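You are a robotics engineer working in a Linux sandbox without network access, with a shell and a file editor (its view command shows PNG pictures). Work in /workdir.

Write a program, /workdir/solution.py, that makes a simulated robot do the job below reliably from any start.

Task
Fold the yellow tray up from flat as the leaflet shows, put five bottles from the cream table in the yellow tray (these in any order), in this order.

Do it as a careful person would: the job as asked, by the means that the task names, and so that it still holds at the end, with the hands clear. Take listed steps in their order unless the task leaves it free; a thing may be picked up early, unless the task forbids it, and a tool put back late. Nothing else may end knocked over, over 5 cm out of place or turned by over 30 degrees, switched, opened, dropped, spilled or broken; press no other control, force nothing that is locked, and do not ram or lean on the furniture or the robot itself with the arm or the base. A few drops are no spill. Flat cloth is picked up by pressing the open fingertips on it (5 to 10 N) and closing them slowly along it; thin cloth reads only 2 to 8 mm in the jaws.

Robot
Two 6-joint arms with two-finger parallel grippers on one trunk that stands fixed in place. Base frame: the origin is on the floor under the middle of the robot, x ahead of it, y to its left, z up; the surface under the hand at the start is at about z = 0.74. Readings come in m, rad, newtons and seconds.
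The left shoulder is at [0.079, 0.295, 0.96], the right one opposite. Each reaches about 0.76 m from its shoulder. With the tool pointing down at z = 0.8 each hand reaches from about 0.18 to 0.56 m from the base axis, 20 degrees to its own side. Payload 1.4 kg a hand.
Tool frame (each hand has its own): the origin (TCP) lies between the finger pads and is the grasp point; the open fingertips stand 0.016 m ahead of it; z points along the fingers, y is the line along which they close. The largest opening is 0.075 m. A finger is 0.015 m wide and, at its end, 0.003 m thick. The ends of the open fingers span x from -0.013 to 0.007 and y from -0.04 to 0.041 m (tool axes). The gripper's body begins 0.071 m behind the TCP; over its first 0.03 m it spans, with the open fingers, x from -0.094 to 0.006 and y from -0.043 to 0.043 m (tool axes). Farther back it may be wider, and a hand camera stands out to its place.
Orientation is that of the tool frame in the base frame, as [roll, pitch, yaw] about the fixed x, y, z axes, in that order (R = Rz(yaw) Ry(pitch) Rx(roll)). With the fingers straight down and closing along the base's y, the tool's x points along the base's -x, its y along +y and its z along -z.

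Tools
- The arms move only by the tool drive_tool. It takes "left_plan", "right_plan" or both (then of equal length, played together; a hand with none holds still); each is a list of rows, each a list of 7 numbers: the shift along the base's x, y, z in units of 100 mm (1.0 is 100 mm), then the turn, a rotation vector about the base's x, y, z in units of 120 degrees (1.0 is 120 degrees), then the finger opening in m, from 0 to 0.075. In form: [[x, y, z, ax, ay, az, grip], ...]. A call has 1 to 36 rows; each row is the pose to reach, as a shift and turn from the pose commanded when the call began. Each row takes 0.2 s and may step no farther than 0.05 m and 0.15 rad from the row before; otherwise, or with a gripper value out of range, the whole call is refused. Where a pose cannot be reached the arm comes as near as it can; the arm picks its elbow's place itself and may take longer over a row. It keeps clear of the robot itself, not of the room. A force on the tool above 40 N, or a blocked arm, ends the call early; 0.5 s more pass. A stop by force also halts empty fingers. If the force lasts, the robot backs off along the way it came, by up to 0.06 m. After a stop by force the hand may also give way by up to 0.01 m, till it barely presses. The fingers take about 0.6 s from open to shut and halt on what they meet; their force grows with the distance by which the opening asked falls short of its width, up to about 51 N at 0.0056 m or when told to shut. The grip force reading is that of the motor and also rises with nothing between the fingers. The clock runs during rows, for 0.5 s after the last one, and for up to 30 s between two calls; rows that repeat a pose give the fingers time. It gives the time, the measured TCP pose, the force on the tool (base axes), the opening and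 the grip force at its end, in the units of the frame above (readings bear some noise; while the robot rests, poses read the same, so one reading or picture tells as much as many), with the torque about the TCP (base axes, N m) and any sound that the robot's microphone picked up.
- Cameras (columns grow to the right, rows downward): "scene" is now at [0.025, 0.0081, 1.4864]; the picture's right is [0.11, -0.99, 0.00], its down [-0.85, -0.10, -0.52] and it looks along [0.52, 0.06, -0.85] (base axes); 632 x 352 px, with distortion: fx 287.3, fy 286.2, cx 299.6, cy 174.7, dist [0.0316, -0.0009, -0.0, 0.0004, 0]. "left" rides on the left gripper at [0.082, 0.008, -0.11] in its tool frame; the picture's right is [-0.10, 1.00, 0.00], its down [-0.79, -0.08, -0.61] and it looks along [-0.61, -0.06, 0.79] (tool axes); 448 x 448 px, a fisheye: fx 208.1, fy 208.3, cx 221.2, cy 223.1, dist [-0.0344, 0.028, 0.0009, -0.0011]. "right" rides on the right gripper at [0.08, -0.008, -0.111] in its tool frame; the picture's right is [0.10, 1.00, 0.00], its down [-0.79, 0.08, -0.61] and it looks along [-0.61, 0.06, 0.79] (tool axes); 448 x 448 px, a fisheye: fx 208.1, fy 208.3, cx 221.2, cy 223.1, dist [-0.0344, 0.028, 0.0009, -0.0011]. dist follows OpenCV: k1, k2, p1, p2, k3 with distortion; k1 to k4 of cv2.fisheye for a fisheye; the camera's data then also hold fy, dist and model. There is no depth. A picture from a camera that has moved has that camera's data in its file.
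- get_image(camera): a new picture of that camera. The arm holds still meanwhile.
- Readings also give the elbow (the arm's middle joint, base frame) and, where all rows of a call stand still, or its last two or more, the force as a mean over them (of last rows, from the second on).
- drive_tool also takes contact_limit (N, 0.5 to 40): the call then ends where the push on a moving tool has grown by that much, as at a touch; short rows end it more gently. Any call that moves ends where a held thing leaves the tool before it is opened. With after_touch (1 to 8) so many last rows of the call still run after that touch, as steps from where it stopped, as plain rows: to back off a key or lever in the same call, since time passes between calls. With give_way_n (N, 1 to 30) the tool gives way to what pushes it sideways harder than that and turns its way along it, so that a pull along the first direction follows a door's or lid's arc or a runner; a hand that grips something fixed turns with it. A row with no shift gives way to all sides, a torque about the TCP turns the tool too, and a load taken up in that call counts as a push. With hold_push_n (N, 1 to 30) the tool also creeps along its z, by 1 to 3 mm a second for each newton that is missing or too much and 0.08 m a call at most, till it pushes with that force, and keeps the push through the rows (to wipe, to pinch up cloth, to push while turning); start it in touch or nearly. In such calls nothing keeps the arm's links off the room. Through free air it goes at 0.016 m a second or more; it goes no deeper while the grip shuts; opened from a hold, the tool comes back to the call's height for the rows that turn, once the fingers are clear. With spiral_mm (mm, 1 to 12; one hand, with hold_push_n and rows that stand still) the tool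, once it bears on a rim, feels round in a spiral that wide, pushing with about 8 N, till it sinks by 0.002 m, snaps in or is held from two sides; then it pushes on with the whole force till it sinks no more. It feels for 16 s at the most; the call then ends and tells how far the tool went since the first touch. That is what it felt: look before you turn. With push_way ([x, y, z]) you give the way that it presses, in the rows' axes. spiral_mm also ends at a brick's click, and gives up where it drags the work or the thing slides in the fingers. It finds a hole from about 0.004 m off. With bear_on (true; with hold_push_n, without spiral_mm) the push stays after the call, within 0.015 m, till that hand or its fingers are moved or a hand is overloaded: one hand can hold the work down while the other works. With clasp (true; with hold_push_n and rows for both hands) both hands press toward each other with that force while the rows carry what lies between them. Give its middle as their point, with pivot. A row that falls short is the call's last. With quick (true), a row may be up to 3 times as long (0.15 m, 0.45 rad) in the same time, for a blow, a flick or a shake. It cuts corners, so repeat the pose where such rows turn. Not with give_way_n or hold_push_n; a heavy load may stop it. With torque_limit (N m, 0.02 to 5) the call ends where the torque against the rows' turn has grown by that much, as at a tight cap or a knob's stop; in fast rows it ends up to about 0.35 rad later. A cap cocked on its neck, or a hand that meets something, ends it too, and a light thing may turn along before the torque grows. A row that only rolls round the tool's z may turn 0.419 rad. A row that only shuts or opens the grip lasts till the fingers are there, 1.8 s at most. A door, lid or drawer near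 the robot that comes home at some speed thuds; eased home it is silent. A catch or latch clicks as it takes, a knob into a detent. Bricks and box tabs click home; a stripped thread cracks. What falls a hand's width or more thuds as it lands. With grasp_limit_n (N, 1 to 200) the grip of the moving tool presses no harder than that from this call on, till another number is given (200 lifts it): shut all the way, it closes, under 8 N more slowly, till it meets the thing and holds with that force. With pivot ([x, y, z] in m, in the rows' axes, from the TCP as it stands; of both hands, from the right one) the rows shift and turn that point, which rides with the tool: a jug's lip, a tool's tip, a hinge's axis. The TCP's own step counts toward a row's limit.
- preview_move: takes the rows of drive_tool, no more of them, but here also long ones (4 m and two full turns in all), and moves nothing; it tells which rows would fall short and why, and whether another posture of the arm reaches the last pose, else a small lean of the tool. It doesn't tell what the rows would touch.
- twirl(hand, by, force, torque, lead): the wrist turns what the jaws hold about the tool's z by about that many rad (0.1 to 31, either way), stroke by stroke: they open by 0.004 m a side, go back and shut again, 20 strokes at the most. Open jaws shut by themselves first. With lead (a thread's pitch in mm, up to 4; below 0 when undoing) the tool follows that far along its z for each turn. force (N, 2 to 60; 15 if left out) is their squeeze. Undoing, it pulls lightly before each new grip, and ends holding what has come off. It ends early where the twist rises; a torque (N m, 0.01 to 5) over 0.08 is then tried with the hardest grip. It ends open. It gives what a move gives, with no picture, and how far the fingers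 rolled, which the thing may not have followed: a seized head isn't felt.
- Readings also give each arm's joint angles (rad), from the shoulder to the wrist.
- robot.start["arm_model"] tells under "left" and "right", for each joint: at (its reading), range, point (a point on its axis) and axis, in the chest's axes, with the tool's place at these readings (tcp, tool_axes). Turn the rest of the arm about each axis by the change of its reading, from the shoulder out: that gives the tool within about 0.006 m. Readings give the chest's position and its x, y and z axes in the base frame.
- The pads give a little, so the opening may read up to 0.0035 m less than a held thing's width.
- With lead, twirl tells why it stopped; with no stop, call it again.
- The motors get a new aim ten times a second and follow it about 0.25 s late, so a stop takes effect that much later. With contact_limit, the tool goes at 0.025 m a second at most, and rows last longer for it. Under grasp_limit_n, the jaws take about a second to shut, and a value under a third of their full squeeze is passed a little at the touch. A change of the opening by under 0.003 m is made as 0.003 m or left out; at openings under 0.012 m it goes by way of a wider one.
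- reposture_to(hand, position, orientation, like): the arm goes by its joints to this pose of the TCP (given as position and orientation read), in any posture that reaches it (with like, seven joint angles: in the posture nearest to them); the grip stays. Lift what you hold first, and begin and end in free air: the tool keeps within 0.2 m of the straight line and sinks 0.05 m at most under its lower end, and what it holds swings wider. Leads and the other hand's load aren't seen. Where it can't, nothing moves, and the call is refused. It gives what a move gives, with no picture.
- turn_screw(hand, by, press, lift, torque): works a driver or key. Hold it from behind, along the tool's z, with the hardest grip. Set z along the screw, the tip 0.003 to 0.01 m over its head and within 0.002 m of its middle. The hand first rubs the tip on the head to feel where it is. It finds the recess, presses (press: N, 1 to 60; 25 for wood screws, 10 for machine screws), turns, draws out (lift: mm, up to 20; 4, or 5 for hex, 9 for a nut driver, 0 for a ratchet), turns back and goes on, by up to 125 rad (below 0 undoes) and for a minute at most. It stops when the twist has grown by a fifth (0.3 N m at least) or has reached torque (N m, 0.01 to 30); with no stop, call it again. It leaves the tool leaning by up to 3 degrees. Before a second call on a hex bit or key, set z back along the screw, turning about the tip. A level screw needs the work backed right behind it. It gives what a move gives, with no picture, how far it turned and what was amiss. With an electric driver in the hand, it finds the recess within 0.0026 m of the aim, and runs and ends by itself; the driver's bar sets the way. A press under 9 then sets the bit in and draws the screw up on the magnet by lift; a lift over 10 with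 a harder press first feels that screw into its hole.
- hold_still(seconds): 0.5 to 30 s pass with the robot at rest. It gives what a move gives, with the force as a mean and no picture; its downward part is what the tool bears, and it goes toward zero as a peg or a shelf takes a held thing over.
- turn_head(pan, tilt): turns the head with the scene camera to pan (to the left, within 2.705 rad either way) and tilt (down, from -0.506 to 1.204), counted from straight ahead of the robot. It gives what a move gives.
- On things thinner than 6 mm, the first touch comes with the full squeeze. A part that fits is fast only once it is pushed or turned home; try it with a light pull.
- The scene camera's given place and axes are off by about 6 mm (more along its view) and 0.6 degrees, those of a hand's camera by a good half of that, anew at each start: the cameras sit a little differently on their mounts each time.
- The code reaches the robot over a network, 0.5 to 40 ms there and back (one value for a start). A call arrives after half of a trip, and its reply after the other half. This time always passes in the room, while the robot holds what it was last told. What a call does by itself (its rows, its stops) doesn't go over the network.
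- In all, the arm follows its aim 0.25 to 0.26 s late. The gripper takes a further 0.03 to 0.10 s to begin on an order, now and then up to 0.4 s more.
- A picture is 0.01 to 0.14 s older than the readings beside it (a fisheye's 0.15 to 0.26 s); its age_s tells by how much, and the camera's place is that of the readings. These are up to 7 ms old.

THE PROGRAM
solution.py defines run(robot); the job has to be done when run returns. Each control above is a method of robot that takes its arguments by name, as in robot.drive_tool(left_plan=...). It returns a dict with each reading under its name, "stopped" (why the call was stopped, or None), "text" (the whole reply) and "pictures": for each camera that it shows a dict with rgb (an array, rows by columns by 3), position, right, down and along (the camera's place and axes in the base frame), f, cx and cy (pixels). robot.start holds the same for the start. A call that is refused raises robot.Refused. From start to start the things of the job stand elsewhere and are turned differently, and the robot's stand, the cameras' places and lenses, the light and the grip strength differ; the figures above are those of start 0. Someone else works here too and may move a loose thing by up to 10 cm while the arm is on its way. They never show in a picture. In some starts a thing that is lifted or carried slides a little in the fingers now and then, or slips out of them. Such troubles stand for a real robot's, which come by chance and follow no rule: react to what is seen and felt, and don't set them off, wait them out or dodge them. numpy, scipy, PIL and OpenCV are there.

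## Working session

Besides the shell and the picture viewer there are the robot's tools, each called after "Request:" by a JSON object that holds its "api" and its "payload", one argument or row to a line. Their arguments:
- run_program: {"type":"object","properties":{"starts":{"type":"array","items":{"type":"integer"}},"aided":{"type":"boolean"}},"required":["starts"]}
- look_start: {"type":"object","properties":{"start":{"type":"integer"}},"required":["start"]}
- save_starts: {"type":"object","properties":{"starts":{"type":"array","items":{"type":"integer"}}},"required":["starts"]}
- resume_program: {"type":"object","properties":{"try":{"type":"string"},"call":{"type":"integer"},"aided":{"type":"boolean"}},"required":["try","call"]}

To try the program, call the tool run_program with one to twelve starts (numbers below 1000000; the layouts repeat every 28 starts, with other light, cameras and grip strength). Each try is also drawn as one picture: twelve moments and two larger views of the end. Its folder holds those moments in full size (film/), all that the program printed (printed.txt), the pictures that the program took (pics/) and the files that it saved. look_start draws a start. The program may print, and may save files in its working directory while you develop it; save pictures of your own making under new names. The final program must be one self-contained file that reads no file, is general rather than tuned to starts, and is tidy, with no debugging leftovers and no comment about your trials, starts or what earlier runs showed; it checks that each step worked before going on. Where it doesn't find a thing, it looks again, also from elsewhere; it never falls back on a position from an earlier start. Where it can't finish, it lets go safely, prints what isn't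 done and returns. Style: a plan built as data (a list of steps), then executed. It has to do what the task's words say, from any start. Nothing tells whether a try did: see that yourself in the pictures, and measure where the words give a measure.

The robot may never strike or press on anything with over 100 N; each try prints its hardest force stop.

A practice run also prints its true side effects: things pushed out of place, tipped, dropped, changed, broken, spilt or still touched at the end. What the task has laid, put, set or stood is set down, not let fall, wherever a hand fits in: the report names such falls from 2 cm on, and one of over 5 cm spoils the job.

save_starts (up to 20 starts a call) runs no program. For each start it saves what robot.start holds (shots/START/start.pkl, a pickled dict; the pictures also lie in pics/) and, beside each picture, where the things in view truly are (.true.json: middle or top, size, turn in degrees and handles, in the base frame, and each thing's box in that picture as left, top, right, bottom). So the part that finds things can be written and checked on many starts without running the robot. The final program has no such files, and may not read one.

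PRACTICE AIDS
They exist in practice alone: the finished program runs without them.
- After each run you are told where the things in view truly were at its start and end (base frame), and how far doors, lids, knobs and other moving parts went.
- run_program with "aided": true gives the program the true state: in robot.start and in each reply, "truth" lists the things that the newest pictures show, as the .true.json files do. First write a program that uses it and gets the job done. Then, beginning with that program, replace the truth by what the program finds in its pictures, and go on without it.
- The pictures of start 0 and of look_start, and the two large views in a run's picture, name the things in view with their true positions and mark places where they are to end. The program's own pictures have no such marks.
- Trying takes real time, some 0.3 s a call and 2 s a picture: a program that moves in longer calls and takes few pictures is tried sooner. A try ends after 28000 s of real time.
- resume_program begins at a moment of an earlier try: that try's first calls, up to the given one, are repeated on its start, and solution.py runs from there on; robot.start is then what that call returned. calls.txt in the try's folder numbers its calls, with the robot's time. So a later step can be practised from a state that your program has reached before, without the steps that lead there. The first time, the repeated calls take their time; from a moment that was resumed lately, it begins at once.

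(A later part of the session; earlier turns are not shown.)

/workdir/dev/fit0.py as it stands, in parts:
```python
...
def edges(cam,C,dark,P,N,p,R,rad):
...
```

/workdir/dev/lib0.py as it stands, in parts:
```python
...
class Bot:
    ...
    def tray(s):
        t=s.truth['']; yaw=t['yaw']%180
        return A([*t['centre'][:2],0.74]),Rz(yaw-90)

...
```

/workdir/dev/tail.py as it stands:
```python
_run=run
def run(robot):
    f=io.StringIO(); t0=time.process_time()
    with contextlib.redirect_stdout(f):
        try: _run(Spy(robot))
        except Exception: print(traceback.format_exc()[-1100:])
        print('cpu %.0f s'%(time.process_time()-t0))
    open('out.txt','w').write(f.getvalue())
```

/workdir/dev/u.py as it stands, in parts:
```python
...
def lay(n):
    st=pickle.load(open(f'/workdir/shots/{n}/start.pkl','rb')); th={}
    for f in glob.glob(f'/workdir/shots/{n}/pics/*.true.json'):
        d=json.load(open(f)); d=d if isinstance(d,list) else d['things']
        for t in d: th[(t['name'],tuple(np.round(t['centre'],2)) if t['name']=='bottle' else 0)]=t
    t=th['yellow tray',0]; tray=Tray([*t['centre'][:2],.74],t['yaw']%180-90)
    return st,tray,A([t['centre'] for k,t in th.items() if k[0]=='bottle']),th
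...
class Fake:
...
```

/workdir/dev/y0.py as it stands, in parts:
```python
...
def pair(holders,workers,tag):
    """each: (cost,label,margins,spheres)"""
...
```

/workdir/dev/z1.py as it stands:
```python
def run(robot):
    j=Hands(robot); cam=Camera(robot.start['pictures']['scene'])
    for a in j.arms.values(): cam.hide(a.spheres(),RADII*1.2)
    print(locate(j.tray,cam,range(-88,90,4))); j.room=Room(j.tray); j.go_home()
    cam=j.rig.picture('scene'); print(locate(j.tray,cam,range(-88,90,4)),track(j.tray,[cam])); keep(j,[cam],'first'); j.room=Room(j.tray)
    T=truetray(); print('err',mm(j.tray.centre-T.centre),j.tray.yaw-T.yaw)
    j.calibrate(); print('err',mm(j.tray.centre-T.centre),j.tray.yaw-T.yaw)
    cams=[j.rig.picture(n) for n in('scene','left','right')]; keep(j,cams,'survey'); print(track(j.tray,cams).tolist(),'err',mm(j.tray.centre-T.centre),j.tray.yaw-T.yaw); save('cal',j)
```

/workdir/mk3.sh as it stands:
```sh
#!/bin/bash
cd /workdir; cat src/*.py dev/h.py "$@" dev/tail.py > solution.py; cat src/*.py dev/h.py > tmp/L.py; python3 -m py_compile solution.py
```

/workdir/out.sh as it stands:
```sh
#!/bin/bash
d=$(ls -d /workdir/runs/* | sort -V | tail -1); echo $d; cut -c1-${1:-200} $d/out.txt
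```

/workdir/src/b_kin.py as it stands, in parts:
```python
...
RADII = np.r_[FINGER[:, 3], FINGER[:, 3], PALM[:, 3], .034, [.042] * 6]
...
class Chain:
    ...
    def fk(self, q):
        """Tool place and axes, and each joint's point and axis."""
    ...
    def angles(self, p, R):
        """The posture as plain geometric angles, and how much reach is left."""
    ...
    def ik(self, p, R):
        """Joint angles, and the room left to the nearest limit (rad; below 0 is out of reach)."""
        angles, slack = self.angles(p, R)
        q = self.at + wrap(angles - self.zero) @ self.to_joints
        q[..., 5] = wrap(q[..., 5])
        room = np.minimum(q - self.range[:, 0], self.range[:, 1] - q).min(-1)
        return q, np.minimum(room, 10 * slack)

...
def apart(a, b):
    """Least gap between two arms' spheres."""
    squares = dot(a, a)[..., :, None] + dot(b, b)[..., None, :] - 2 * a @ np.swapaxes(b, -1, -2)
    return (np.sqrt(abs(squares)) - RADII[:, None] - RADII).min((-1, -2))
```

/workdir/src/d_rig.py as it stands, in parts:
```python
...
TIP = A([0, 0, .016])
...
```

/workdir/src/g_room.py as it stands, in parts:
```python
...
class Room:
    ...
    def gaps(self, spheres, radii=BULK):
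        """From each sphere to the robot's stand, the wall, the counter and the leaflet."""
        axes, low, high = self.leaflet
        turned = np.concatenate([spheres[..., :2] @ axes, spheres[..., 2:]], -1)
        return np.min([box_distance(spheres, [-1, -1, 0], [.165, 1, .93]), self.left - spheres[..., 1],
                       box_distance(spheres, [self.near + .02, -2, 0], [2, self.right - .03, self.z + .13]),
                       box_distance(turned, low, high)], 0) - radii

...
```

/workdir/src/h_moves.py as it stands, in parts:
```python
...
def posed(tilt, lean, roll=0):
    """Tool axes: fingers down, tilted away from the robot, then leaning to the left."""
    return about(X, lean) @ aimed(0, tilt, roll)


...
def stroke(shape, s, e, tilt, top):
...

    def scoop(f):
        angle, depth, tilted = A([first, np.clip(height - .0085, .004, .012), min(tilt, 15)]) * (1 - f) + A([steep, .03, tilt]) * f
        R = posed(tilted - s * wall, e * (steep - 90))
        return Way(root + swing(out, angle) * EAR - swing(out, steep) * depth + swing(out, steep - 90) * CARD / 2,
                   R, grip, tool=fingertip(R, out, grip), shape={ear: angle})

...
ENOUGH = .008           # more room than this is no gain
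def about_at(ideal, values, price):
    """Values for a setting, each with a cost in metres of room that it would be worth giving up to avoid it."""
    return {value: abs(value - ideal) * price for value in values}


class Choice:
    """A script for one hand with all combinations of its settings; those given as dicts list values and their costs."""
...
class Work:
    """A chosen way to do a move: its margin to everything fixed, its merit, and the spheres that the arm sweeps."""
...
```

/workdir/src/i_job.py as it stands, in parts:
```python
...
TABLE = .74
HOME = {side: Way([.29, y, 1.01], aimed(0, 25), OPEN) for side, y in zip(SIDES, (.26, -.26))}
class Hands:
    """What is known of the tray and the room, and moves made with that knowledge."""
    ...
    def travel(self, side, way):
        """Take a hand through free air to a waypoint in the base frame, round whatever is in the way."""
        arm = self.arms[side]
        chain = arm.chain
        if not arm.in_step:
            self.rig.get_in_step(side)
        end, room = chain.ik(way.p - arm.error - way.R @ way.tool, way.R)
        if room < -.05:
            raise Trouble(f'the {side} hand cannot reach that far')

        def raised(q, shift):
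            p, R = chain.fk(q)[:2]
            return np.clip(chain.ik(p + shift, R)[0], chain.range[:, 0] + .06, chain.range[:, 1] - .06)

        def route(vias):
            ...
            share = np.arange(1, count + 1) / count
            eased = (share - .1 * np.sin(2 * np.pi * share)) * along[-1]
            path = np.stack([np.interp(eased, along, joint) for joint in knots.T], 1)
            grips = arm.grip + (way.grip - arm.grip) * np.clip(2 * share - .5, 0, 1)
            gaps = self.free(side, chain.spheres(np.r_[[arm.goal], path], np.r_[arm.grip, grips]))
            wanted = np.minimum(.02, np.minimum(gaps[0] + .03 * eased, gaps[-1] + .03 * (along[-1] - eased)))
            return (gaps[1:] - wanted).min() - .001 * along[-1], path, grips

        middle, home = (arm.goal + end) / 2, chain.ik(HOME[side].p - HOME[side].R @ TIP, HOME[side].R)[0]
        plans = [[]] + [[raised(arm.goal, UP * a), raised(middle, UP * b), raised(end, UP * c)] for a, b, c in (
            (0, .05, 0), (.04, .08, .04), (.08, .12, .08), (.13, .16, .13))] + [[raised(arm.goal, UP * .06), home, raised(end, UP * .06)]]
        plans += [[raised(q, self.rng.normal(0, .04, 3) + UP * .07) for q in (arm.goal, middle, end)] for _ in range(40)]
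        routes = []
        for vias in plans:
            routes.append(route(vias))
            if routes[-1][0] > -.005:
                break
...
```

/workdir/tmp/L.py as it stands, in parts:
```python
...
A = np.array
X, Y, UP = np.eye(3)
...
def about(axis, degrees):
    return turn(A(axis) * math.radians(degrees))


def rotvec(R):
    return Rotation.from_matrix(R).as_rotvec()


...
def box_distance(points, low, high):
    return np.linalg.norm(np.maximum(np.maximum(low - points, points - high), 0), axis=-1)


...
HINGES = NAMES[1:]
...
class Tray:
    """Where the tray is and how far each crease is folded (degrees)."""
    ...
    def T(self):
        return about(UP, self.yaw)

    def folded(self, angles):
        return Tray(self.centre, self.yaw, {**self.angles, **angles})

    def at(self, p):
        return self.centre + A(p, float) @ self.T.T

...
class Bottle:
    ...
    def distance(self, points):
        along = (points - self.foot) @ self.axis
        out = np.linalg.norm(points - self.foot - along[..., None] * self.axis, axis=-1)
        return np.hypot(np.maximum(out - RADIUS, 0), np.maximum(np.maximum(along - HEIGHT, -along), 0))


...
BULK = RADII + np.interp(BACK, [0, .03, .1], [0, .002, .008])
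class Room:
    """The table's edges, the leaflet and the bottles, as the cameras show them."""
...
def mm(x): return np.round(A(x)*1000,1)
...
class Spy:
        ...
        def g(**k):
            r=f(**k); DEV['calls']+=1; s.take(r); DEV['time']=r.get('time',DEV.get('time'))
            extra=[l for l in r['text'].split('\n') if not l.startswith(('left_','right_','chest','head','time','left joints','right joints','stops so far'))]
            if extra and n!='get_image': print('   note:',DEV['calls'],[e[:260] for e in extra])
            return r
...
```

```bash
cd /workdir && python3 - <<'E'
p='src/h_moves.py'; s=open(p).read()
s+='''

HAND_AT = {1: 'left', -1: 'right'}
UPRIGHT = {('wall', -1): 89, ('wall', 1): 82}


def ways_to_pin(shape, s, e):
    return Choice(HAND_AT[-e], pin, shape, [name for name in HINGES if name[0] in ('wall', 'ear')],
                  v=about_at(s * .04, s * A([0, .02, .04]), .02), u=about_at(-e * .05, -e * A([0, .05, .095, .14]), .005),
                  tilt=about_at(10, (0, 10, 25, 40), 4e-5), lean=about_at(e * 10, e * A([0, 10, 25]), 2e-5))


def ways_to_flick(shape, s, e):
    return Choice(HAND_AT[e], flick, shape, s=s, e=e, tilt=about_at(8, (-5, 0, 8, 15, 22, 30), 1e-4))


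def ways_to_stroke(shape, s, e):
    tops = [top for top in range(35, 91, 5) if top > shape['wall', s] + 25]
    return Choice(HAND_AT[e], stroke, shape, s=s, e=e, top=about_at(90, tops, 1e-4),
                  tilt=about_at(10, range(-30, 16, 5) if s > 0 else range(10, 56, 5), 1e-5))


def ways_to_clamp(shape, e):
    """The hand at end e holds the near wall."""
    return Choice(HAND_AT[e], clamp, shape, s=-1, u=e * .068, lean=about_at(-e * 20, -e * A([10, 20, 30, 40]), 1e-4),
                  roll={-90 * e: 0, 90 * e: .002})


def ways_to_overfold(shape, e):
    return Choice(HAND_AT[e], overfold, shape, s=1, e=e, lean=about_at(0, range(-30, 21, 10), 1e-4), top=about_at(146, (140, 143, 146), 3e-4))


def ways_to_fold_ear(shape, s, e):
    return Choice(HAND_AT[e], fold_ear, shape, s=s, e=e, lean=about_at(15, (5, 15, 25), 1e-4), roll={90 * s * e: 0, -90 * s * e: .001})


def ways_at_flap(script, shape, e):
    return Choice(HAND_AT[e], script, shape, e=e, tilt=about_at(10, (0, 10, 20, 30), 1e-4))


def work_ahead(shape, stage):
    """The moves of a stage ('wall', or an end), each with the shape that the tray will have by then."""
    if stage == 'wall':
        shape = {**shape, ('wall', -1): 89}
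        return [ways_to_overfold({**shape, ('wall', 1): 42}, 1), ways_to_flick(shape, 1, 1),
                ways_to_stroke({**shape, ('wall', 1): 24, ('ear', 1, 1): 36}, 1, 1)]
    shape = {**shape, **UPRIGHT}
    eared = {**shape, ('ear', 1, stage): 90, ('ear', -1, stage): 90}
    return [ways_to_fold_ear(shape, 1, stage), ways_to_fold_ear(shape, -1, stage), ways_at_flap(raise_flap, eared, stage),
            ways_at_flap(roll_end, {**eared, ('outer', stage): 42}, stage)]
'''
open(p,'w').write(s)
p='src/i_job.py'; s=open(p).read()
s=s.replace("chain.ik(way.p - arm.error - way.R @ way.tool, way.R)","chain.ik(way.tcp - arm.error, way.R)").replace("chain.ik(HOME[side].p - HOME[side].R @ TIP, HOME[side].R)","chain.ik(HOME[side].tcp, HOME[side].R)")
s+='''
    def margins(self, choice, tray, others=(), shortlist=40, firm=()):
        """For each setting, the least room to the arm's limits, the room, the other arm's spheres and the firm bottles.

        Other bottles can be moved, so they only make a setting less welcome."""
        chain = self.arms[choice.side].chain
        q, room = chain.ik(tray.at(choice.p), tray.T @ choice.R)
        bound = np.minimum(room.min(1) / 10, choice.own)
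        listed = np.argsort(choice.costs - np.minimum(bound, ENOUGH))[:shortlist]
        spheres = chain.spheres(q[listed], choice.grip[listed])
        gaps = [self.room.gaps(spheres).min(-1)] + [apart(spheres, other) + .005 for other in others]
        gaps += [(bottle.distance(spheres) - BULK).min(-1) for bottle in firm]
        gaps += [np.maximum((bottle.distance(spheres) - BULK).min(-1), .006) for bottle in self.room.bottles if not firm]
        margins = np.full(len(bound), -1.)
        margins[listed] = np.minimum(bound[listed], np.min(gaps, (0, 2)))
        return np.minimum(margins, ENOUGH)

    def best(self, choice, tray, margins):
        index, chain = np.argmax(margins - choice.costs), self.arms[choice.side].chain
        q = chain.ik(tray.at(choice.p[index]), tray.T @ choice.R[index])[0]
        return Work(choice, index, margins[index], margins[index] - choice.costs[index], chain.spheres(q, choice.grip[index]))

    def choose(self, choice, others=(), **options):
        return self.best(choice, self.tray, self.margins(choice, self.tray, others, **options))

    def leeway(self, tray):
        """How far the tray keeps from the room, and its floor from the table's edges."""
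        outlines = tray.outlines()
        corners = np.concatenate([(outline + np.roll(outline, k, 0)) / 2 for outline in outlines for k in (0, 1)])
        return min(self.room.gaps(corners, .004).min(), outlines[0][:, 0].min() - self.room.near - .005)

    def placing(self, tray, hold, choices):
        """Where a hand with this hold should slide the tray for the work ahead: merit, stations on the way, hold, works."""
        room, start, best = self.room, self.leeway(tray), (-1, [tray], None, [])
        places = [Tray([x, y, TABLE], yaw, tray.angles) for x in np.arange(max(room.near + .08, .34), .58, .02)
                  for y in np.arange(room.right + .2, min(room.left - .2, .3), .035) for yaw in range(-42, 43, 12)]
        efforts = [.01 * np.linalg.norm(place.centre - tray.centre) + 2e-5 * abs(place.yaw - tray.yaw) + .001 for place in places]
        holding = self.margins(hold, tray)
        for cost, place in sorted([(0, tray), *zip(efforts, places)], key=lambda pair: pair[0]):
            margin, works = min(holding.max(), self.leeway(place) + .002), []
            for choice in choices:
                if margin - cost <= best[0]:
                    break
                works.append(self.best(choice, place, self.margins(choice, place, shortlist=6)))
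                margin, cost = min(margin, works[-1].margin), cost + works[-1].margin - works[-1].merit
            if margin - cost > best[0]:
                stations = [Tray(tray.centre + (place.centre - tray.centre) * f, tray.yaw + (place.yaw - tray.yaw) * f, tray.angles)
                            for f in np.linspace(0, 1, 6)]
                margins = np.min([holding, *(self.margins(hold, station) for station in stations[1::2])], 0)
                grip = self.best(hold, tray, np.minimum(margins, margin))
                if grip.merit - cost > best[0] and min(map(self.leeway, stations)) >= min(start, 0) - .002:
                    best = grip.merit - cost, stations, grip, works
        return best
'''
open(p,'w').write(s)
E
./mk3.sh dev/z1.py; cat > dev/t8.py <<'E'
exec(open('/workdir/dev/u.py').read())
def fake(n,seed=0):
    st,t,b,th=lay(n); j=Hands(Fake(st)); j.tray=t; rng=np.random.default_rng(n+100*seed); r=j.room=Room(t)
    r.near=float(np.clip(t.centre[0]-rng.uniform(.10,.2),.23,.40)); r.left=max(b[:,1].max()+.05,t.centre[1]+.33,.37); r.right=min(r.left-.785,b[:,1].min()-.04)
    ax=about(UP,rng.uniform(-22,22)); pts=np.concatenate(t.outlines())@ax; fr=max(pts[:,0].max()+.012,(t.centre@ax)[0]+rng.uniform(.17,.24)); cy=(t.centre@ax)[1]+.06
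    r.leaflet=ax[:2,:2],A([fr,cy-.22,0]),A([fr+.15,cy+.22,1.02]); j.surveyed=True; j.b=b
    return j
def sh(w): return '%s %d'%({k:int(v) if abs(v)>1 else round(float(v),3) for k,v in w.setting.items() if k not in('s','e')},w.margin*1000)
def tp(t): return '(%.2f %.2f %d)'%(*t.centre[:2],t.yaw)
if __name__=='__main__' and len(sys.argv)>1 and sys.argv[1]=='near':
    t0=time.time(); flat=Tray([0,0,0],0).angles
    C={e:(ways_to_flick(flat,-1,e),ways_to_stroke({**flat,('ear',-1,e):20},-1,e),ways_to_pin({**flat,('wall',-1):80},-1,e),ways_to_clamp({**flat,('wall',-1):40},e)) for e in(1,-1)}; print(time.time()-t0)
    for n in range(28):
        j=fake(n); o=''
        for e in(1,-1):
            f,s=j.choose(C[e][0]),j.choose(C[e][1]); p=j.choose(C[e][2],np.r_[f.spheres[::4],s.spheres[::2]],shortlist=150); c=j.choose(C[e][3])
            o+=' | fl %2d %3d st %d %d %3d pin %3d clamp %3d'%(f.setting['tilt'],f.margin*1000,s.setting['tilt'],s.setting['top'],s.margin*1000,p.margin*1000,c.margin*1000)
        print('%2d'%n,tp(j.tray),o)
    print(time.time()-t0)
E
python3 dev/t8.py near
```

```text
1.315826416015625
 0 (0.45 0.11 28)  | fl  8   8 st 30 70 -22 pin   8 clamp   8 | fl  8   8 st 55 55   8 pin   8 clamp   8
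 1 (0.39 0.15 -16)  | fl  8   8 st 35 45   2 pin   8 clamp   8 | fl -5  -7 st 40 80 -34 pin   8 clamp   8
 2 (0.45 0.09 11)  | fl  8   8 st 20 60   8 pin   8 clamp   8 | fl  8   8 st 55 70   8 pin   8 clamp   8
 3 (0.41 0.19 -24)  | fl  8   8 st 55 75   8 pin   8 clamp   8 | fl -5  -3 st 40 80 -34 pin   8 clamp   8
 4 (0.42 0.15 -6)  | fl  8   8 st 25 55   8 pin   8 clamp   8 | fl  8   8 st 10 50   2 pin   8 clamp   8
 5 (0.38 0.14 3)  | fl -5   8 st 10 50 -20 pin   8 clamp   8 | fl  8   8 st 15 50 -12 pin   8 clamp   8
 6 (0.49 0.13 -27)  | fl  8   8 st 55 60   8 pin   8 clamp   8 | fl  8   8 st 40 80   8 pin   8 clamp   8
 7 (0.38 0.15 -13)  | fl  8   8 st 15 40   4 pin   8 clamp   8 | fl -5 -17 st 35 75 -34 pin   8 clamp   8
 8 (0.46 0.03 -3)  | fl  8   8 st 45 60   8 pin   8 clamp   8 | fl  8   8 st 40 70   8 pin   8 clamp   8
 9 (0.54 0.06 23)  | fl  8   8 st 55 85   8 pin   8 clamp   8 | fl  8   8 st 55 45   8 pin   8 clamp   8
10 (0.44 0.21 19)  | fl  8   8 st 10 50  -8 pin   8 clamp   8 | fl  8   8 st 55 50   8 pin   8 clamp   8
11 (0.45 0.02 -17)  | fl  8   8 st 55 70   8 pin   8 clamp   8 | fl  8   8 st 20 60  -8 pin   8 clamp   8
12 (0.44 0.17 12)  | fl  8   8 st 10 40   7 pin   8 clamp   8 | fl  8   8 st 55 60   8 pin   8 clamp   8
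13 (0.46 0.14 3)  | fl  8   8 st 45 75   7 pin   8 clamp   8 | fl  8   8 st 50 65   8 pin   8 clamp   8
14 (0.54 0.08 11)  | fl  8   8 st 55 75   8 pin   8 clamp   8 | fl  8   8 st 50 50   8 pin   8 clamp   8
15 (0.51 0.03 5)  | fl  8   8 st 55 75   8 pin   8 clamp   8 | fl  8   8 st 55 65   8 pin   8 clamp   8
16 (0.48 0.25 -6)  | fl  8   8 st 55 70   8 pin   8 clamp   8 | fl 15   8 st 50 50   8 pin   8 clamp   4
17 (0.44 0.19 27)  | fl -5   8 st 10 55 -25 pin   8 clamp   8 | fl  8   8 st 55 50   8 pin   8 clamp   8
18 (0.46 0.15 14)  | fl  8   8 st 20 60   8 pin   8 clamp   8 | fl  8   8 st 55 60   8 pin   8 clamp   8
19 (0.43 0.05 8)  | fl  8   8 st 15 50   1 pin   8 clamp   8 | fl  8   8 st 45 70   7 pin   8 clamp   8
20 (0.52 0.17 6)  | fl  8   8 st 55 75   8 pin   8 clamp   8 | fl  8   8 st 55 50   8 pin   8 clamp   4
21 (0.53 0.03 21)  | fl  8   8 st 55 85   8 pin   8 clamp   8 | fl  8   8 st 55 50   8 pin   8 clamp   8
22 (0.51 0.08 8)  | fl  8   8 st 50 75   8 pin   8 clamp   8 | fl  8   8 st 55 60   8 pin   8 clamp   8
23 (0.55 0.25 -27)  | fl 15   8 st 55 45 -23 pin   8 clamp   6 | fl 30 -27 st 35 35   7 pin   8 clamp   0
24 (0.45 0.14 -11)  | fl  8   8 st 50 70   8 pin   8 clamp   8 | fl  8   8 st 20 60   8 pin   8 clamp   8
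25 (0.54 0.22 23)  | fl  8   8 st 50 75   8 pin   8 clamp   8 | fl 30   8 st 55 35  -2 pin   8 clamp -44
26 (0.53 0.19 10)  | fl  8   8 st 55 75   7 pin   8 clamp   8 | fl 15   8 st 55 45   8 pin   8 clamp   0
27 (0.52 0.02 -15)  | fl  8   8 st 55 60   8 pin   8 clamp   8 | fl  8   8 st 55 80   8 pin   8 clamp   8
28.20296597480774
```

```bash
cd /workdir && cat > dev/z2.py <<'E'
def run(robot):
    j=Hands(robot); g=j.rig
    for side,ys in (('left',(.05,.2,.3)),('right',(-.15,0))):
        a=j.arms[side]
        for y in ys:
            for tilt,lean,z in ((0,0,.76),(25,-22,.775),(45,-22,.775),(55,-22,.775),(10,-8,.74)):
                R=posed(tilt,lean*a.sign); lo,hi=.1,.46; why=''
                p0,R0=a.chain.fk(a.read)[:2]
                for it in range(6):
                    x=(lo+hi)/2; p=A([x,y,z])-R@TIP
                    rows=[[*((A([.46,y,z])-R@TIP-p0)*10),*(rotvec(R@R0.T)/math.radians(120)),.05],[*((p-p0)*10),*(rotvec(R@R0.T)/math.radians(120)),.05]]
                    t=robot.r.preview_move(**{side+'_plan':rows})['text']
                    if 'row 2' in t: lo=x; why=t
                    else: hi=x
                q,room=a.chain.ik(A([hi,y,z])-R@TIP,R); S=a.chain.spheres(q,.05); d=box_distance(S,[-1,-1,0],[.13,1,.9])-RADII
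                print(side,y,tilt,'xmin %.3f room %.2f gap %.3f sphere %d'%(hi,room,d.min(),d.argmin()),why[why.find('row 2'):][:90])
E
./mk3.sh dev/z2.py
```

```text
(no output)
```

Request:
{"api": "run_program", "payload": {
  "starts": [19],
  "aided": true
}}

```text
start 19: the program ran to its end; ended at 2 s after 150 calls; force stops 0; side effects: none; picture: runs/069_start19/film.png
truly, at the start (base frame, m): yellow tray middle [0.431, 0.049, 0.741], turned 98.0 degrees; bottle middle [0.46, 0.326, 0.778], turned -20.0 degrees; yellow tray inside top [0.427, 0.049, 0.743], turned 98.0 degrees; bottle middle [0.596, 0.3, 0.778], turned 58.0 degrees; bottle middle [0.374, -0.218, 0.778], turned 150.0 degrees; bottle middle [0.341, 0.332, 0.778], turned -94.0 degrees; bottle middle [0.428, -0.296, 0.778], turned -58.0 degrees; yellow tray left back ear middle [0.359, -0.103, 0.741], turned to 0.0 degrees (shut 90.0, open 0.0); yellow tray right back ear middle [0.321, 0.176, 0.741], turned to 0.0 degrees (shut 90.0, open 0.0); yellow tray right wall top middle [0.408, 0.212, 0.741], turned to 0.0 degrees (shut 90.0, open 0.0); yellow tray right inner wall middle [0.405, 0.239, 0.741], turned to 0.0 degrees (shut 90.0, open 0.0); yellow tray right outer wall middle [0.412, 0.185, 0.741], turned to 0.0 degrees (shut 90.0, open 0.0); yellow tray back wall middle [0.338, 0.036, 0.741], turned to 0.0 degrees (shut 90.0, open 0.0); yellow tray left outer wall middle [0.449, -0.087, 0.741], turned to 0.0 degrees (shut 90.0, open 0.0); yellow tray left wall top middle [0.453, -0.114, 0.741], turned to 0.0 degrees (shut 90.0, open 0.0); yellow tray left inner wall middle [0.457, -0.141, 0.741], turned to 0.0 degrees (shut 90.0, open 0.0)
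truly, at the end (base frame, m): yellow tray middle [0.431, 0.049, 0.741], turned 98.0 degrees; bottle middle [0.46, 0.326, 0.778], turned -20.0 degrees; yellow tray inside top [0.427, 0.049, 0.743], turned 98.0 degrees; bottle middle [0.596, 0.3, 0.778], turned 58.0 degrees; bottle middle [0.374, -0.218, 0.778], turned 150.0 degrees; bottle middle [0.341, 0.332, 0.778], turned -94.0 degrees; bottle middle [0.428, -0.296, 0.778], turned -58.0 degrees; yellow tray left back ear middle [0.359, -0.103, 0.741], turned to 0.0 degrees (shut 90.0, open 0.0); yellow tray right back ear middle [0.321, 0.176, 0.741], turned to 0.0 degrees (shut 90.0, open 0.0); yellow tray right wall top middle [0.408, 0.212, 0.741], turned to 0.0 degrees (shut 90.0, open 0.0); yellow tray right inner wall middle [0.405, 0.239, 0.741], turned to 0.0 degrees (shut 90.0, open 0.0); yellow tray right outer wall middle [0.412, 0.185, 0.741], turned to 0.0 degrees (shut 90.0, open 0.0); yellow tray back wall middle [0.338, 0.036, 0.741], turned to 0.0 degrees (shut 90.0, open 0.0); yellow tray left outer wall middle [0.449, -0.087, 0.741], turned to 0.0 degrees (shut 90.0, open 0.0); yellow tray left wall top middle [0.453, -0.114, 0.741], turned to 0.0 degrees (shut 90.0, open 0.0); yellow tray left inner wall middle [0.457, -0.141, 0.741], turned to 0.0 degrees (shut 90.0, open 0.0)
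truly, parts that move: yellow tray left back ear turns from 90 (shut) to 0 (open) degrees: 0 at the start, 0 to 0 on the way, 0 at the end; yellow tray right back ear turns from 90 (shut) to 0 (open) degrees: 0 at the start, 0 to 0 on the way, 0 at the end; yellow tray right wall top turns from 90 (shut) to 0 (open) degrees: 0 at the start, 0 to 0 on the way, 0 at the end; yellow tray right inner wall turns from 90 (shut) to 0 (open) degrees: 0 at the start, 0 to 0 on the way, 0 at the end; yellow tray right outer wall turns from 90 (shut) to 0 (open) degrees: 0 at the start, 0 to 0 on the way, 0 at the end; yellow tray back wall turns from 90 (shut) to 0 (open) degrees: 0 at the start, 0 to 0 on the way, 0 at the end; yellow tray left outer wall turns from 90 (shut) to 0 (open) degrees: 0 at the start, 0 to 0 on the way, 0 at the end; yellow tray left wall top turns from 90 (shut) to 0 (open) degrees: 0 at the start, 0 to 0 on the way, 0 at the end
```

```bash
cd /workdir && ./out.sh 150
```

```text
/workdir/runs/069_start19
left 0.05 0 xmin 0.280 room 0.90 gap 0.042 sphere 53 row 2 (row 2: the arm would meet the other arm; short by 0.007 m and 0.0 rad; no clear pos
left 0.05 25 xmin 0.319 room 0.60 gap 0.034 sphere 53 row 2 (row 2: the arm would meet the robot's body; short by 0.003 m and 0.0 rad; no clear 
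left 0.05 45 xmin 0.336 room 0.42 gap 0.030 sphere 53 row 2 (row 2: the arm would meet the robot's body; short by 0.004 m and 0.0 rad; no clear 
left 0.05 55 xmin 0.325 room 0.32 gap 0.015 sphere 53 row 2 (row 2: the arm would meet the robot's body; short by 0.004 m and 0.0 rad; no clear 
left 0.05 10 xmin 0.291 room 0.89 gap 0.032 sphere 53 row 2 (row 2: the arm would meet the robot's body; short by 0.004 m and 0.0 rad; no clear 
left 0.2 0 xmin 0.179 room 0.38 gap -0.026 sphere 53 row 2 (row 2: the arm would meet the robot's body; short by 0.007 m and 0.0 rad; no clear 
left 0.2 25 xmin 0.319 room 0.37 gap 0.034 sphere 53 row 2 (row 2: the arm would meet the robot's body; short by 0.003 m and 0.0 rad; no clear 
left 0.2 45 xmin 0.336 room 0.09 gap 0.030 sphere 53 row 2 (row 2: the arm would meet the robot's body; short by 0.004 m and 0.0 rad; no clear 
left 0.2 55 xmin 0.342 room -0.01 gap 0.011 sphere 55 row 2 (row 2: joint 3 at its end (1 is at the shoulder); short by 0.006 m and 0.0 rad; no 
left 0.2 10 xmin 0.291 room 0.56 gap 0.032 sphere 53 row 2 (row 2: the arm would meet the robot's body; short by 0.004 m and 0.0 rad; no clear 
left 0.3 0 xmin 0.207 room 0.38 gap -0.026 sphere 53 row 2 (row 2: the arm would meet the robot's body; short by 0.004 m and 0.0 rad; no clear 
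left 0.3 25 xmin 0.319 room 0.45 gap 0.034 sphere 53 row 2 (row 2: the arm would meet the robot's body; short by 0.003 m and 0.0 rad; no clear 
left 0.3 45 xmin 0.336 room 0.14 gap 0.030 sphere 53 row 2 (row 2: the arm would meet the robot's body; short by 0.004 m and 0.0 rad; no clear 
left 0.3 55 xmin 0.336 room -0.01 gap 0.015 sphere 55 row 2 (row 2: joint 3 at its end (1 is at the shoulder); short by 0.006 m and 0.0 rad; no 
left 0.3 10 xmin 0.291 room 0.53 gap 0.032 sphere 53 row 2 (row 2: the arm would meet the robot's body; short by 0.004 m and 0.0 rad; no clear 
right -0.15 0 xmin 0.173 room 0.49 gap -0.026 sphere 53 row 2 (row 2: the arm would meet the robot's body; short by 0.005 m and 0.0 rad; no clear 
right -0.15 25 xmin 0.319 room 0.40 gap 0.034 sphere 53 row 2 (row 2: the arm would meet the robot's body; short by 0.003 m and 0.0 rad; no clear 
right -0.15 45 xmin 0.336 room 0.16 gap 0.030 sphere 53 row 2 (row 2: the arm would meet the robot's body; short by 0.004 m and 0.0 rad; no clear 
right -0.15 55 xmin 0.325 room 0.02 gap 0.009 sphere 55 row 2 (row 2: the arm would meet the robot's body; short by 0.005 m and 0.0 rad; no clear 
right -0.15 10 xmin 0.291 room 0.64 gap 0.032 sphere 53 row 2 (row 2: the arm would meet the robot's body; short by 0.004 m and 0.0 rad; no clear 
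right 0 0 xmin 0.106 room 0.78 gap -0.026 sphere 53 
right 0 25 xmin 0.319 room 0.75 gap 0.034 sphere 53 row 2 (row 2: the arm would meet the robot's body; short by 0.003 m and 0.0 rad; no clear 
right 0 45 xmin 0.336 room 0.59 gap 0.030 sphere 53 row 2 (row 2: the arm would meet the robot's body; short by 0.004 m and 0.0 rad; no clear 
right 0 55 xmin 0.325 room 0.51 gap 0.015 sphere 53 row 2 (row 2: the arm would meet the robot's body; short by 0.004 m and 0.0 rad; no clear 
right 0 10 xmin 0.291 room 1.07 gap 0.032 sphere 53 row 2 (row 2: the arm would meet the robot's body; short by 0.004 m and 0.0 rad; no clear 
cpu 0 s
```

```bash
cd /workdir && sed -i 's/\[-1, -1, 0\], \[.165, 1, .93\]/[-1, -1, 0], [.158, 1, .865]/' src/g_room.py && python3 - <<'E'
p='src/h_moves.py'; s=open(p).read()
s=s.replace("range(10, 56, 5), 1e-5","range(-15, 56, 5), 1e-5").replace("(-5, 0, 8, 15, 22, 30), 1e-4","(-12, -5, 0, 8, 15, 22, 30), 1e-4").replace("range(35, 91, 5) if top","range(30, 91, 5) if top")
open(p,'w').write(s)
p='src/i_job.py'; s=open(p).read()
s=s.replace("shortlist=40","shortlist=200")
open(p,'w').write(s)
E
./mk3.sh dev/z1.py; python3 dev/t8.py near | awk '{print}' | cut -c1-150
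```

```text
1.9715332984924316
 0 (0.45 0.11 28)  | fl  8   8 st 0 40   8 pin   8 clamp   8 | fl  8   8 st 55 55   8 pin   8 clamp   8
 1 (0.39 0.15 -16)  | fl  8   8 st 35 40   8 pin   8 clamp   8 | fl -12   8 st -10 30   8 pin   8 clamp   8
 2 (0.45 0.09 11)  | fl  8   8 st 25 65   8 pin   8 clamp   8 | fl  8   8 st 55 70   8 pin   8 clamp   8
 3 (0.41 0.19 -24)  | fl  8   8 st 55 75   8 pin   8 clamp   8 | fl -5   8 st -10 30   8 pin   8 clamp   8
 4 (0.42 0.15 -6)  | fl  8   8 st 30 60   8 pin   8 clamp   8 | fl  8   8 st 10 50   8 pin   8 clamp   8
 5 (0.38 0.14 3)  | fl  0   8 st 0 35   8 pin   8 clamp   8 | fl  8   8 st 5 40   8 pin   8 clamp   8
 6 (0.49 0.13 -27)  | fl  8   8 st 55 60   8 pin   8 clamp   8 | fl  8   8 st 55 90   8 pin   8 clamp   8
 7 (0.38 0.15 -13)  | fl  8   8 st 20 40   8 pin   8 clamp   8 | fl -12   8 st -10 35   5 pin   8 clamp   8
 8 (0.46 0.03 -3)  | fl  8   8 st 55 70   8 pin   8 clamp   8 | fl  8   8 st 50 80   8 pin   8 clamp   8
 9 (0.54 0.06 23)  | fl  8   8 st 55 85   8 pin   8 clamp   8 | fl  8   8 st 55 45   8 pin   8 clamp   8
10 (0.44 0.21 19)  | fl  8   8 st 5 45   8 pin   8 clamp   8 | fl  8   8 st 55 50   8 pin   8 clamp   8
11 (0.45 0.02 -17)  | fl  8   8 st 55 70   8 pin   8 clamp   8 | fl  8   8 st 10 50   8 pin   8 clamp   8
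12 (0.44 0.17 12)  | fl  8   8 st 10 40   8 pin   8 clamp   8 | fl  8   8 st 55 60   8 pin   8 clamp   8
13 (0.46 0.14 3)  | fl  8   8 st 50 75   8 pin   8 clamp   8 | fl  8   8 st 55 70   8 pin   8 clamp   8
14 (0.54 0.08 11)  | fl  8   8 st 55 75   8 pin   8 clamp   8 | fl  8   8 st 50 50   8 pin   8 clamp   8
15 (0.51 0.03 5)  | fl  8   8 st 55 75   8 pin   8 clamp   8 | fl  8   8 st 55 65   8 pin   8 clamp   8
16 (0.48 0.25 -6)  | fl  8   8 st 55 70   8 pin   8 clamp   8 | fl 15   8 st 50 50   8 pin   8 clamp   4
17 (0.44 0.19 27)  | fl  8   8 st -5 35   8 pin   8 clamp   8 | fl  8   8 st 55 50   8 pin   8 clamp   8
18 (0.46 0.15 14)  | fl  8   8 st 25 65   7 pin   8 clamp   8 | fl  8   8 st 55 60   8 pin   8 clamp   8
19 (0.43 0.05 8)  | fl  8   8 st 15 45   8 pin   8 clamp   8 | fl  8   8 st 50 75   8 pin   8 clamp   8
20 (0.52 0.17 6)  | fl  8   8 st 55 75   8 pin   8 clamp   8 | fl  8   8 st 55 50   8 pin   8 clamp   4
21 (0.53 0.03 21)  | fl  8   8 st 55 85   8 pin   8 clamp   8 | fl  8   8 st 55 50   8 pin   8 clamp   8
22 (0.51 0.08 8)  | fl  8   8 st 55 80   8 pin   8 clamp   8 | fl  8   8 st 55 60   8 pin   8 clamp   8
23 (0.55 0.25 -27)  | fl 15   8 st 55 45 -23 pin   8 clamp   6 | fl 30 -27 st 35 35   7 pin   8 clamp   0
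24 (0.45 0.14 -11)  | fl  8   8 st 55 75   8 pin   8 clamp   8 | fl  8   8 st 25 65   8 pin   8 clamp   8
25 (0.54 0.22 23)  | fl  8   8 st 55 80   8 pin   8 clamp   8 | fl 30   8 st 50 30   0 pin   8 clamp -44
26 (0.53 0.19 10)  | fl  8   8 st 55 75   8 pin   8 clamp   8 | fl 15   8 st 55 45   8 pin   8 clamp   0
27 (0.52 0.02 -15)  | fl  8   8 st 55 60   8 pin   8 clamp   8 | fl  8   8 st 55 80   8 pin   8 clamp   8
31.4495689868927
```

```bash
cd /workdir && cat > dev/t9.py <<'E'
__name__='x'; exec(open('/workdir/dev/t8.py').read())
def why(j,c,i,tray=None):
    t=tray or j.tray; ch=j.arms[c.side].chain; q,room=ch.ik(t.at(c.p[i]),t.T@c.R[i]); S=ch.spheres(q,c.grip[i]); g=j.room.gaps(S)
    lim=np.minimum(q-ch.range[:,0],ch.range[:,1]-q)
    print(c.settings[i],'own',mm(c.own[i]),'\n reach',(room*100).round().astype(int),lim.argmin(1),'\n room',mm(g.min(1)).astype(int),g.argmin(1))
if len(sys.argv)>1 and sys.argv[1]=='a':
    j=fake(23); flat=j.tray.angles; print(vars(j.room))
    for e in(1,-1):
        c=ways_to_stroke({**flat,('ear',-1,e):20},-1,e); m=j.margins(c,j.tray); why(j,c,np.argmax(m-c.costs))
        c=ways_to_flick(flat,-1,e); m=j.margins(c,j.tray); why(j,c,np.argmax(m-c.costs))
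E
python3 dev/t9.py a | cut -c1-220
```

```text
{'z': np.float64(0.74), 'near': 0.3836066919342636, 'left': np.float64(0.5780000000000001), 'right': np.float64(-0.20699999999999996), 'bottles': [], 'leaflet': (array([[ 0.9941, -0.1084],
       [ 0.1084,  0.9941]]), array([0.7685, 0.0266, 0.    ]), array([0.9185, 0.4666, 1.02  ]))}
{'s': -1, 'e': 1, 'top': 45, 'tilt': 55} own 8.3 
 reach [-24 -17 -11  26  67  73  63  62  62  75  88  58  27  -6  36  76  76  76  74] [3 3 3 3 3 4 4 4 4 4 4 3 3 3 3 3 3 3 3] 
 room [33 36 41 29 26 27 34 15 15 28 44 61 78 68 73 51 51 51 21] [54 50 50 50 50 50 50 50 50 50 50 50 54 54 54 50 50 50 54]
{'s': -1, 'e': 1, 'tilt': 15} own 21.4 
 reach [20 27 32 32 32 32 31 31 31 31 31 31 31 32 33 36 38 34 12] [3 3 3 3 3 3 3 3 3 3 3 3 3 3 3 3 3 3 3] 
 room [66 66 71 71 71 71 71 71 71 71 71 72 73 75 79 83 88 84 58] [53 53 53 53 53 53 53 53 53 53 53 53 53 53 53 53 18 53 53]
{'s': -1, 'e': -1, 'top': 35, 'tilt': 35} own 29.1 
 reach [67 67 60 54 45 33 18 40 40 36 31 25 17  8 20 30 30 30 40] [5 5 5 5 5 5 5 5 5 5 5 5 5 5 5 5 5 5 5] 
 room [ 88  90  94  91  91  92  95  85  85  96 109 125 143 145 136 112 112 112  99] [53 53 53 53 53 53 53 53 53 53 53 53 53 60 53 53 53 53 53]
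{'s': -1, 'e': -1, 'tilt': 30} own 19.7 
 reach [ -2   5  -1  -1  -1  -1  -1  -2  -2  -2  -2  -3  -5  -9 -14 -20 -27 -23   6] [2 3 2 2 2 2 2 2 2 2 2 2 2 2 2 2 2 2 3] 
 room [96 96 78 78 78 78 78 78 79 79 80 82 85 88 92 95 94 94 93] [53 53 60 60 60 60 60 60 60 60 60 60 60 60 60 60 53 53 53]
```

```bash
cd /workdir && python3 - <<'E'
p='src/h_moves.py'; s=open(p).read()
s=s.replace('''        angle, depth, tilted = A([first, np.clip(height - .0085, .004, .012), min(tilt, 15)]) * (1 - f) + A([steep, .03, tilt]) * f
''','''        angle, depth, tilted = begin * (1 - f) + A([steep, .03, tilt]) * f
''').replace('''
    def scoop(f):''','''    begin = A([first, np.clip(height - .01, .004, .012), min(tilt, 10 + .33 * tilt)])

    def scoop(f):''')
open(p,'w').write(s)
E
./mk3.sh dev/z1.py; cat >> dev/t9.py <<'E'
if len(sys.argv)>1 and sys.argv[1]=='p':
    for n in map(int,sys.argv[2:]):
        j=fake(n); t=j.tray; t.angles['wall',-1]=42; t0=time.time(); o='%2d near %.2f r %.2f '%(n,j.room.near,j.room.right)+tp(t)
        for stage,e in(('wall',-1),(1,-1),(-1,1)):
            C=work_ahead(t.angles,stage); m,st,g,ws=j.placing(t,ways_to_clamp(t.angles,e),C); t=st[-1]
            o+=' | %s m%.0f h%d,%d '%(tp(t),m*1000,g.setting['lean'],g.margin*1000)+','.join('%d'%(w.margin*1000) for w in ws)+(' top %d/%d'%(ws[2].setting['top'],ws[0].setting['top']) if stage=='wall' else '')
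            t=t.folded(UPRIGHT if stage=='wall' else {**{(k,1):90 for k in('outer','top','inner')},('ear',1,1):90,('ear',-1,1):90})
        print(o,'%.0fs'%(time.time()-t0),flush=True)
E
(python3 dev/t9.py p $(seq 0 13) > tmp/a.txt & python3 dev/t9.py p $(seq 14 27) > tmp/b.txt; wait); cat tmp/a.txt tmp/b.txt | cut -c1-220
```

```text
 0 near 0.29 r -0.32 (0.45 0.11 28) | (0.41 0.12 18) m3 h20,8 8,8,8 top 80/140 | (0.41 0.09 6) m6 h20,8 8,8,8,8 | (0.41 0.09 6) m8 h-20,7 7,8,8,8 8s
 1 near 0.24 r -0.23 (0.39 0.15 -16) | (0.34 0.00 -6) m1 h20,8 8,8,8 top 65/140 | (0.34 0.00 -6) m8 h20,8 8,8,8,8 | (0.40 0.07 6) m6 h-20,8 8,8,8,8 9s
 2 near 0.32 r -0.32 (0.45 0.09 11) | (0.45 0.09 11) m4 h20,8 8,8,8 top 70/140 | (0.45 0.09 11) m8 h20,8 8,8,8,8 | (0.42 0.09 6) m7 h-20,8 8,8,8,8 5s
 3 near 0.30 r -0.23 (0.41 0.19 -24) | (0.42 0.18 18) m2 h20,8 8,8,8 top 75/140 | (0.42 0.18 18) m8 h20,8 8,8,8,8 | (0.42 0.07 6) m6 h-20,8 8,8,8,8 6s
 4 near 0.23 r -0.29 (0.42 0.15 -6) | (0.38 0.16 18) m3 h20,8 8,8,8 top 85/140 | (0.40 0.12 18) m7 h20,8 8,8,8,8 | (0.36 0.09 18) m6 h-20,8 8,8,8,8 9s
 5 near 0.23 r -0.32 (0.38 0.14 3) | (0.34 -0.01 -6) m1 h20,8 8,8,8 top 65/140 | (0.34 -0.01 -6) m8 h20,8 8,8,8,8 | (0.34 -0.01 6) m7 h-20,8 8,8,8,8 8s
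 6 near 0.33 r -0.32 (0.49 0.13 -27) | (0.45 0.12 18) m2 h20,8 8,8,8 top 75/140 | (0.45 0.09 6) m6 h20,8 8,8,8,8 | (0.43 0.02 6) m6 h-20,8 8,8,8,8 7s
 7 near 0.23 r -0.29 (0.38 0.15 -13) | (0.34 -0.02 -6) m2 h20,8 8,8,8 top 75/140 | (0.34 -0.02 -6) m8 h20,8 8,8,8,8 | (0.34 0.01 6) m6 h-20,8 8,8,8,8 9s
 8 near 0.32 r -0.38 (0.46 0.03 -3) | (0.42 -0.08 -6) m-2 h20,8 8,8,8 top 50/140 | (0.42 -0.08 6) m6 h20,8 8,8,8,8 | (0.42 -0.08 6) m8 h-20,8 8,8,8,8 7s
 9 near 0.35 r -0.40 (0.54 0.06 23) | (0.45 0.05 6) m1 h20,8 8,8,8 top 65/140 | (0.45 0.01 6) m7 h20,8 8,8,8,8 | (0.45 -0.02 -6) m6 h-20,8 8,8,8,8 7s
10 near 0.25 r -0.22 (0.44 0.21 19) | (0.44 0.21 19) m4 h20,8 8,8,8 top 70/140 | (0.44 0.19 18) m7 h20,8 8,8,8,8 | (0.42 0.08 6) m6 h-20,8 8,8,8,8 9s
11 near 0.33 r -0.32 (0.45 0.02 -17) | (0.43 0.05 6) m2 h20,7 8,8,7 top 70/140 | (0.43 0.05 6) m8 h20,8 8,8,8,8 | (0.43 0.05 6) m8 h-20,8 8,8,8,8 6s
12 near 0.31 r -0.29 (0.44 0.17 12) | (0.41 0.02 6) m-1 h20,8 8,8,8 top 60/140 | (0.41 0.02 6) m8 h20,8 8,8,8,8 | (0.41 0.02 6) m8 h-20,8 8,8,8,8 8s
13 near 0.27 r -0.29 (0.46 0.14 3) | (0.39 0.12 18) m3 h20,8 8,8,8 top 85/140 | (0.39 0.12 18) m7 h20,8 8,8,8,8 | (0.41 0.09 6) m6 h-20,8 8,8,8,8 8s
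14 near 0.35 r -0.33 (0.54 0.08 11) | (0.47 0.11 18) m2 h20,8 8,8,8 top 70/140 | (0.47 0.08 6) m6 h20,8 8,8,8,8 | (0.49 0.01 -6) m6 h-20,8 8,8,8,8 7s
15 near 0.34 r -0.37 (0.51 0.03 5) | (0.44 0.04 6) m2 h20,8 8,8,8 top 65/140 | (0.44 0.04 6) m8 h20,8 8,8,8,8 | (0.44 -0.03 6) m6 h-20,8 8,8,8,8 5s
16 near 0.33 r -0.21 (0.48 0.25 -6) | (0.45 0.24 18) m-3 h30,4 8,8,8 top 70/140 | (0.45 0.20 18) m2 h30,4 8,8,8,8 | (0.43 0.10 6) m5 h-20,8 8,8,8,8 7s
17 near 0.26 r -0.27 (0.44 0.19 27) | (0.44 0.19 27) m5 h20,8 8,8,8 top 80/140 | (0.44 0.14 18) m6 h20,8 8,8,8,8 | (0.42 0.07 6) m6 h-20,8 8,8,8,8 6s
18 near 0.32 r -0.30 (0.46 0.15 14) | (0.44 0.15 18) m2 h20,8 8,8,8 top 65/140 | (0.44 0.11 18) m7 h20,8 8,8,8,8 | (0.42 0.08 6) m6 h-20,8 8,8,8,8 6s
19 near 0.29 r -0.40 (0.43 0.05 8) | (0.39 -0.10 -6) m-1 h20,8 8,8,8 top 60/140 | (0.39 -0.10 -6) m7 h20,8 8,8,8,8 | (0.39 -0.10 -6) m8 h-20,8 8,8,8,8 7s
20 near 0.39 r -0.25 (0.52 0.17 6) | (0.51 0.16 18) m-3 h30,4 8,8,8 top 60/140 | (0.51 0.16 18) m4 h10,6 8,8,8,8 | (0.53 0.09 -30) m3 h-20,8 8,8,8,8 6s
21 near 0.35 r -0.42 (0.53 0.03 21) | (0.45 0.03 6) m1 h20,8 8,8,8 top 65/140 | (0.49 -0.01 6) m6 h20,8 8,8,8,8 | (0.49 -0.01 -6) m7 h-20,8 8,8,8,8 7s
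22 near 0.37 r -0.33 (0.51 0.08 8) | (0.49 0.11 18) m2 h20,8 8,8,8 top 65/140 | (0.49 0.08 6) m6 h20,8 8,8,8,8 | (0.49 0.01 -6) m6 h-20,8 8,8,8,8 5s
23 near 0.38 r -0.21 (0.55 0.25 -27) | (0.50 0.20 18) m-9 h40,0 8,8,8 top 60/140 | (0.50 0.20 18) m-2 h40,0 8,8,8,8 | (0.52 0.10 -42) m-0 h-10,8 8,8,8,8 8s
24 near 0.32 r -0.28 (0.45 0.14 -11) | (0.44 0.13 18) m3 h20,8 8,8,8 top 75/140 | (0.44 0.13 18) m8 h20,8 8,8,8,8 | (0.42 0.06 6) m6 h-20,8 8,8,8,8 7s
25 near 0.40 r -0.23 (0.54 0.22 23) | (0.54 0.25 6) m-54 h40,-44 -40,8,-15 top 70/146 | (0.52 0.18 18) m-20 h40,-16 8,8,8,8 | (0.54 0.07 -30) m-4 h-20,1 1,8,8,8 13s
26 near 0.38 r -0.26 (0.53 0.19 10) | (0.50 0.15 30) m-6 h30,0 3,8,8 top 75/143 | (0.50 0.15 30) m-2 h30,0 8,8,8,8 | (0.52 0.04 -30) m4 h-20,8 8,8,8,8 9s
27 near 0.35 r -0.41 (0.52 0.02 -15) | (0.45 0.03 6) m1 h20,8 8,8,8 top 65/140 | (0.47 -0.00 6) m7 h20,8 8,8,8,8 | (0.47 -0.00 -6) m7 h-20,8 8,8,8,8 5s
```

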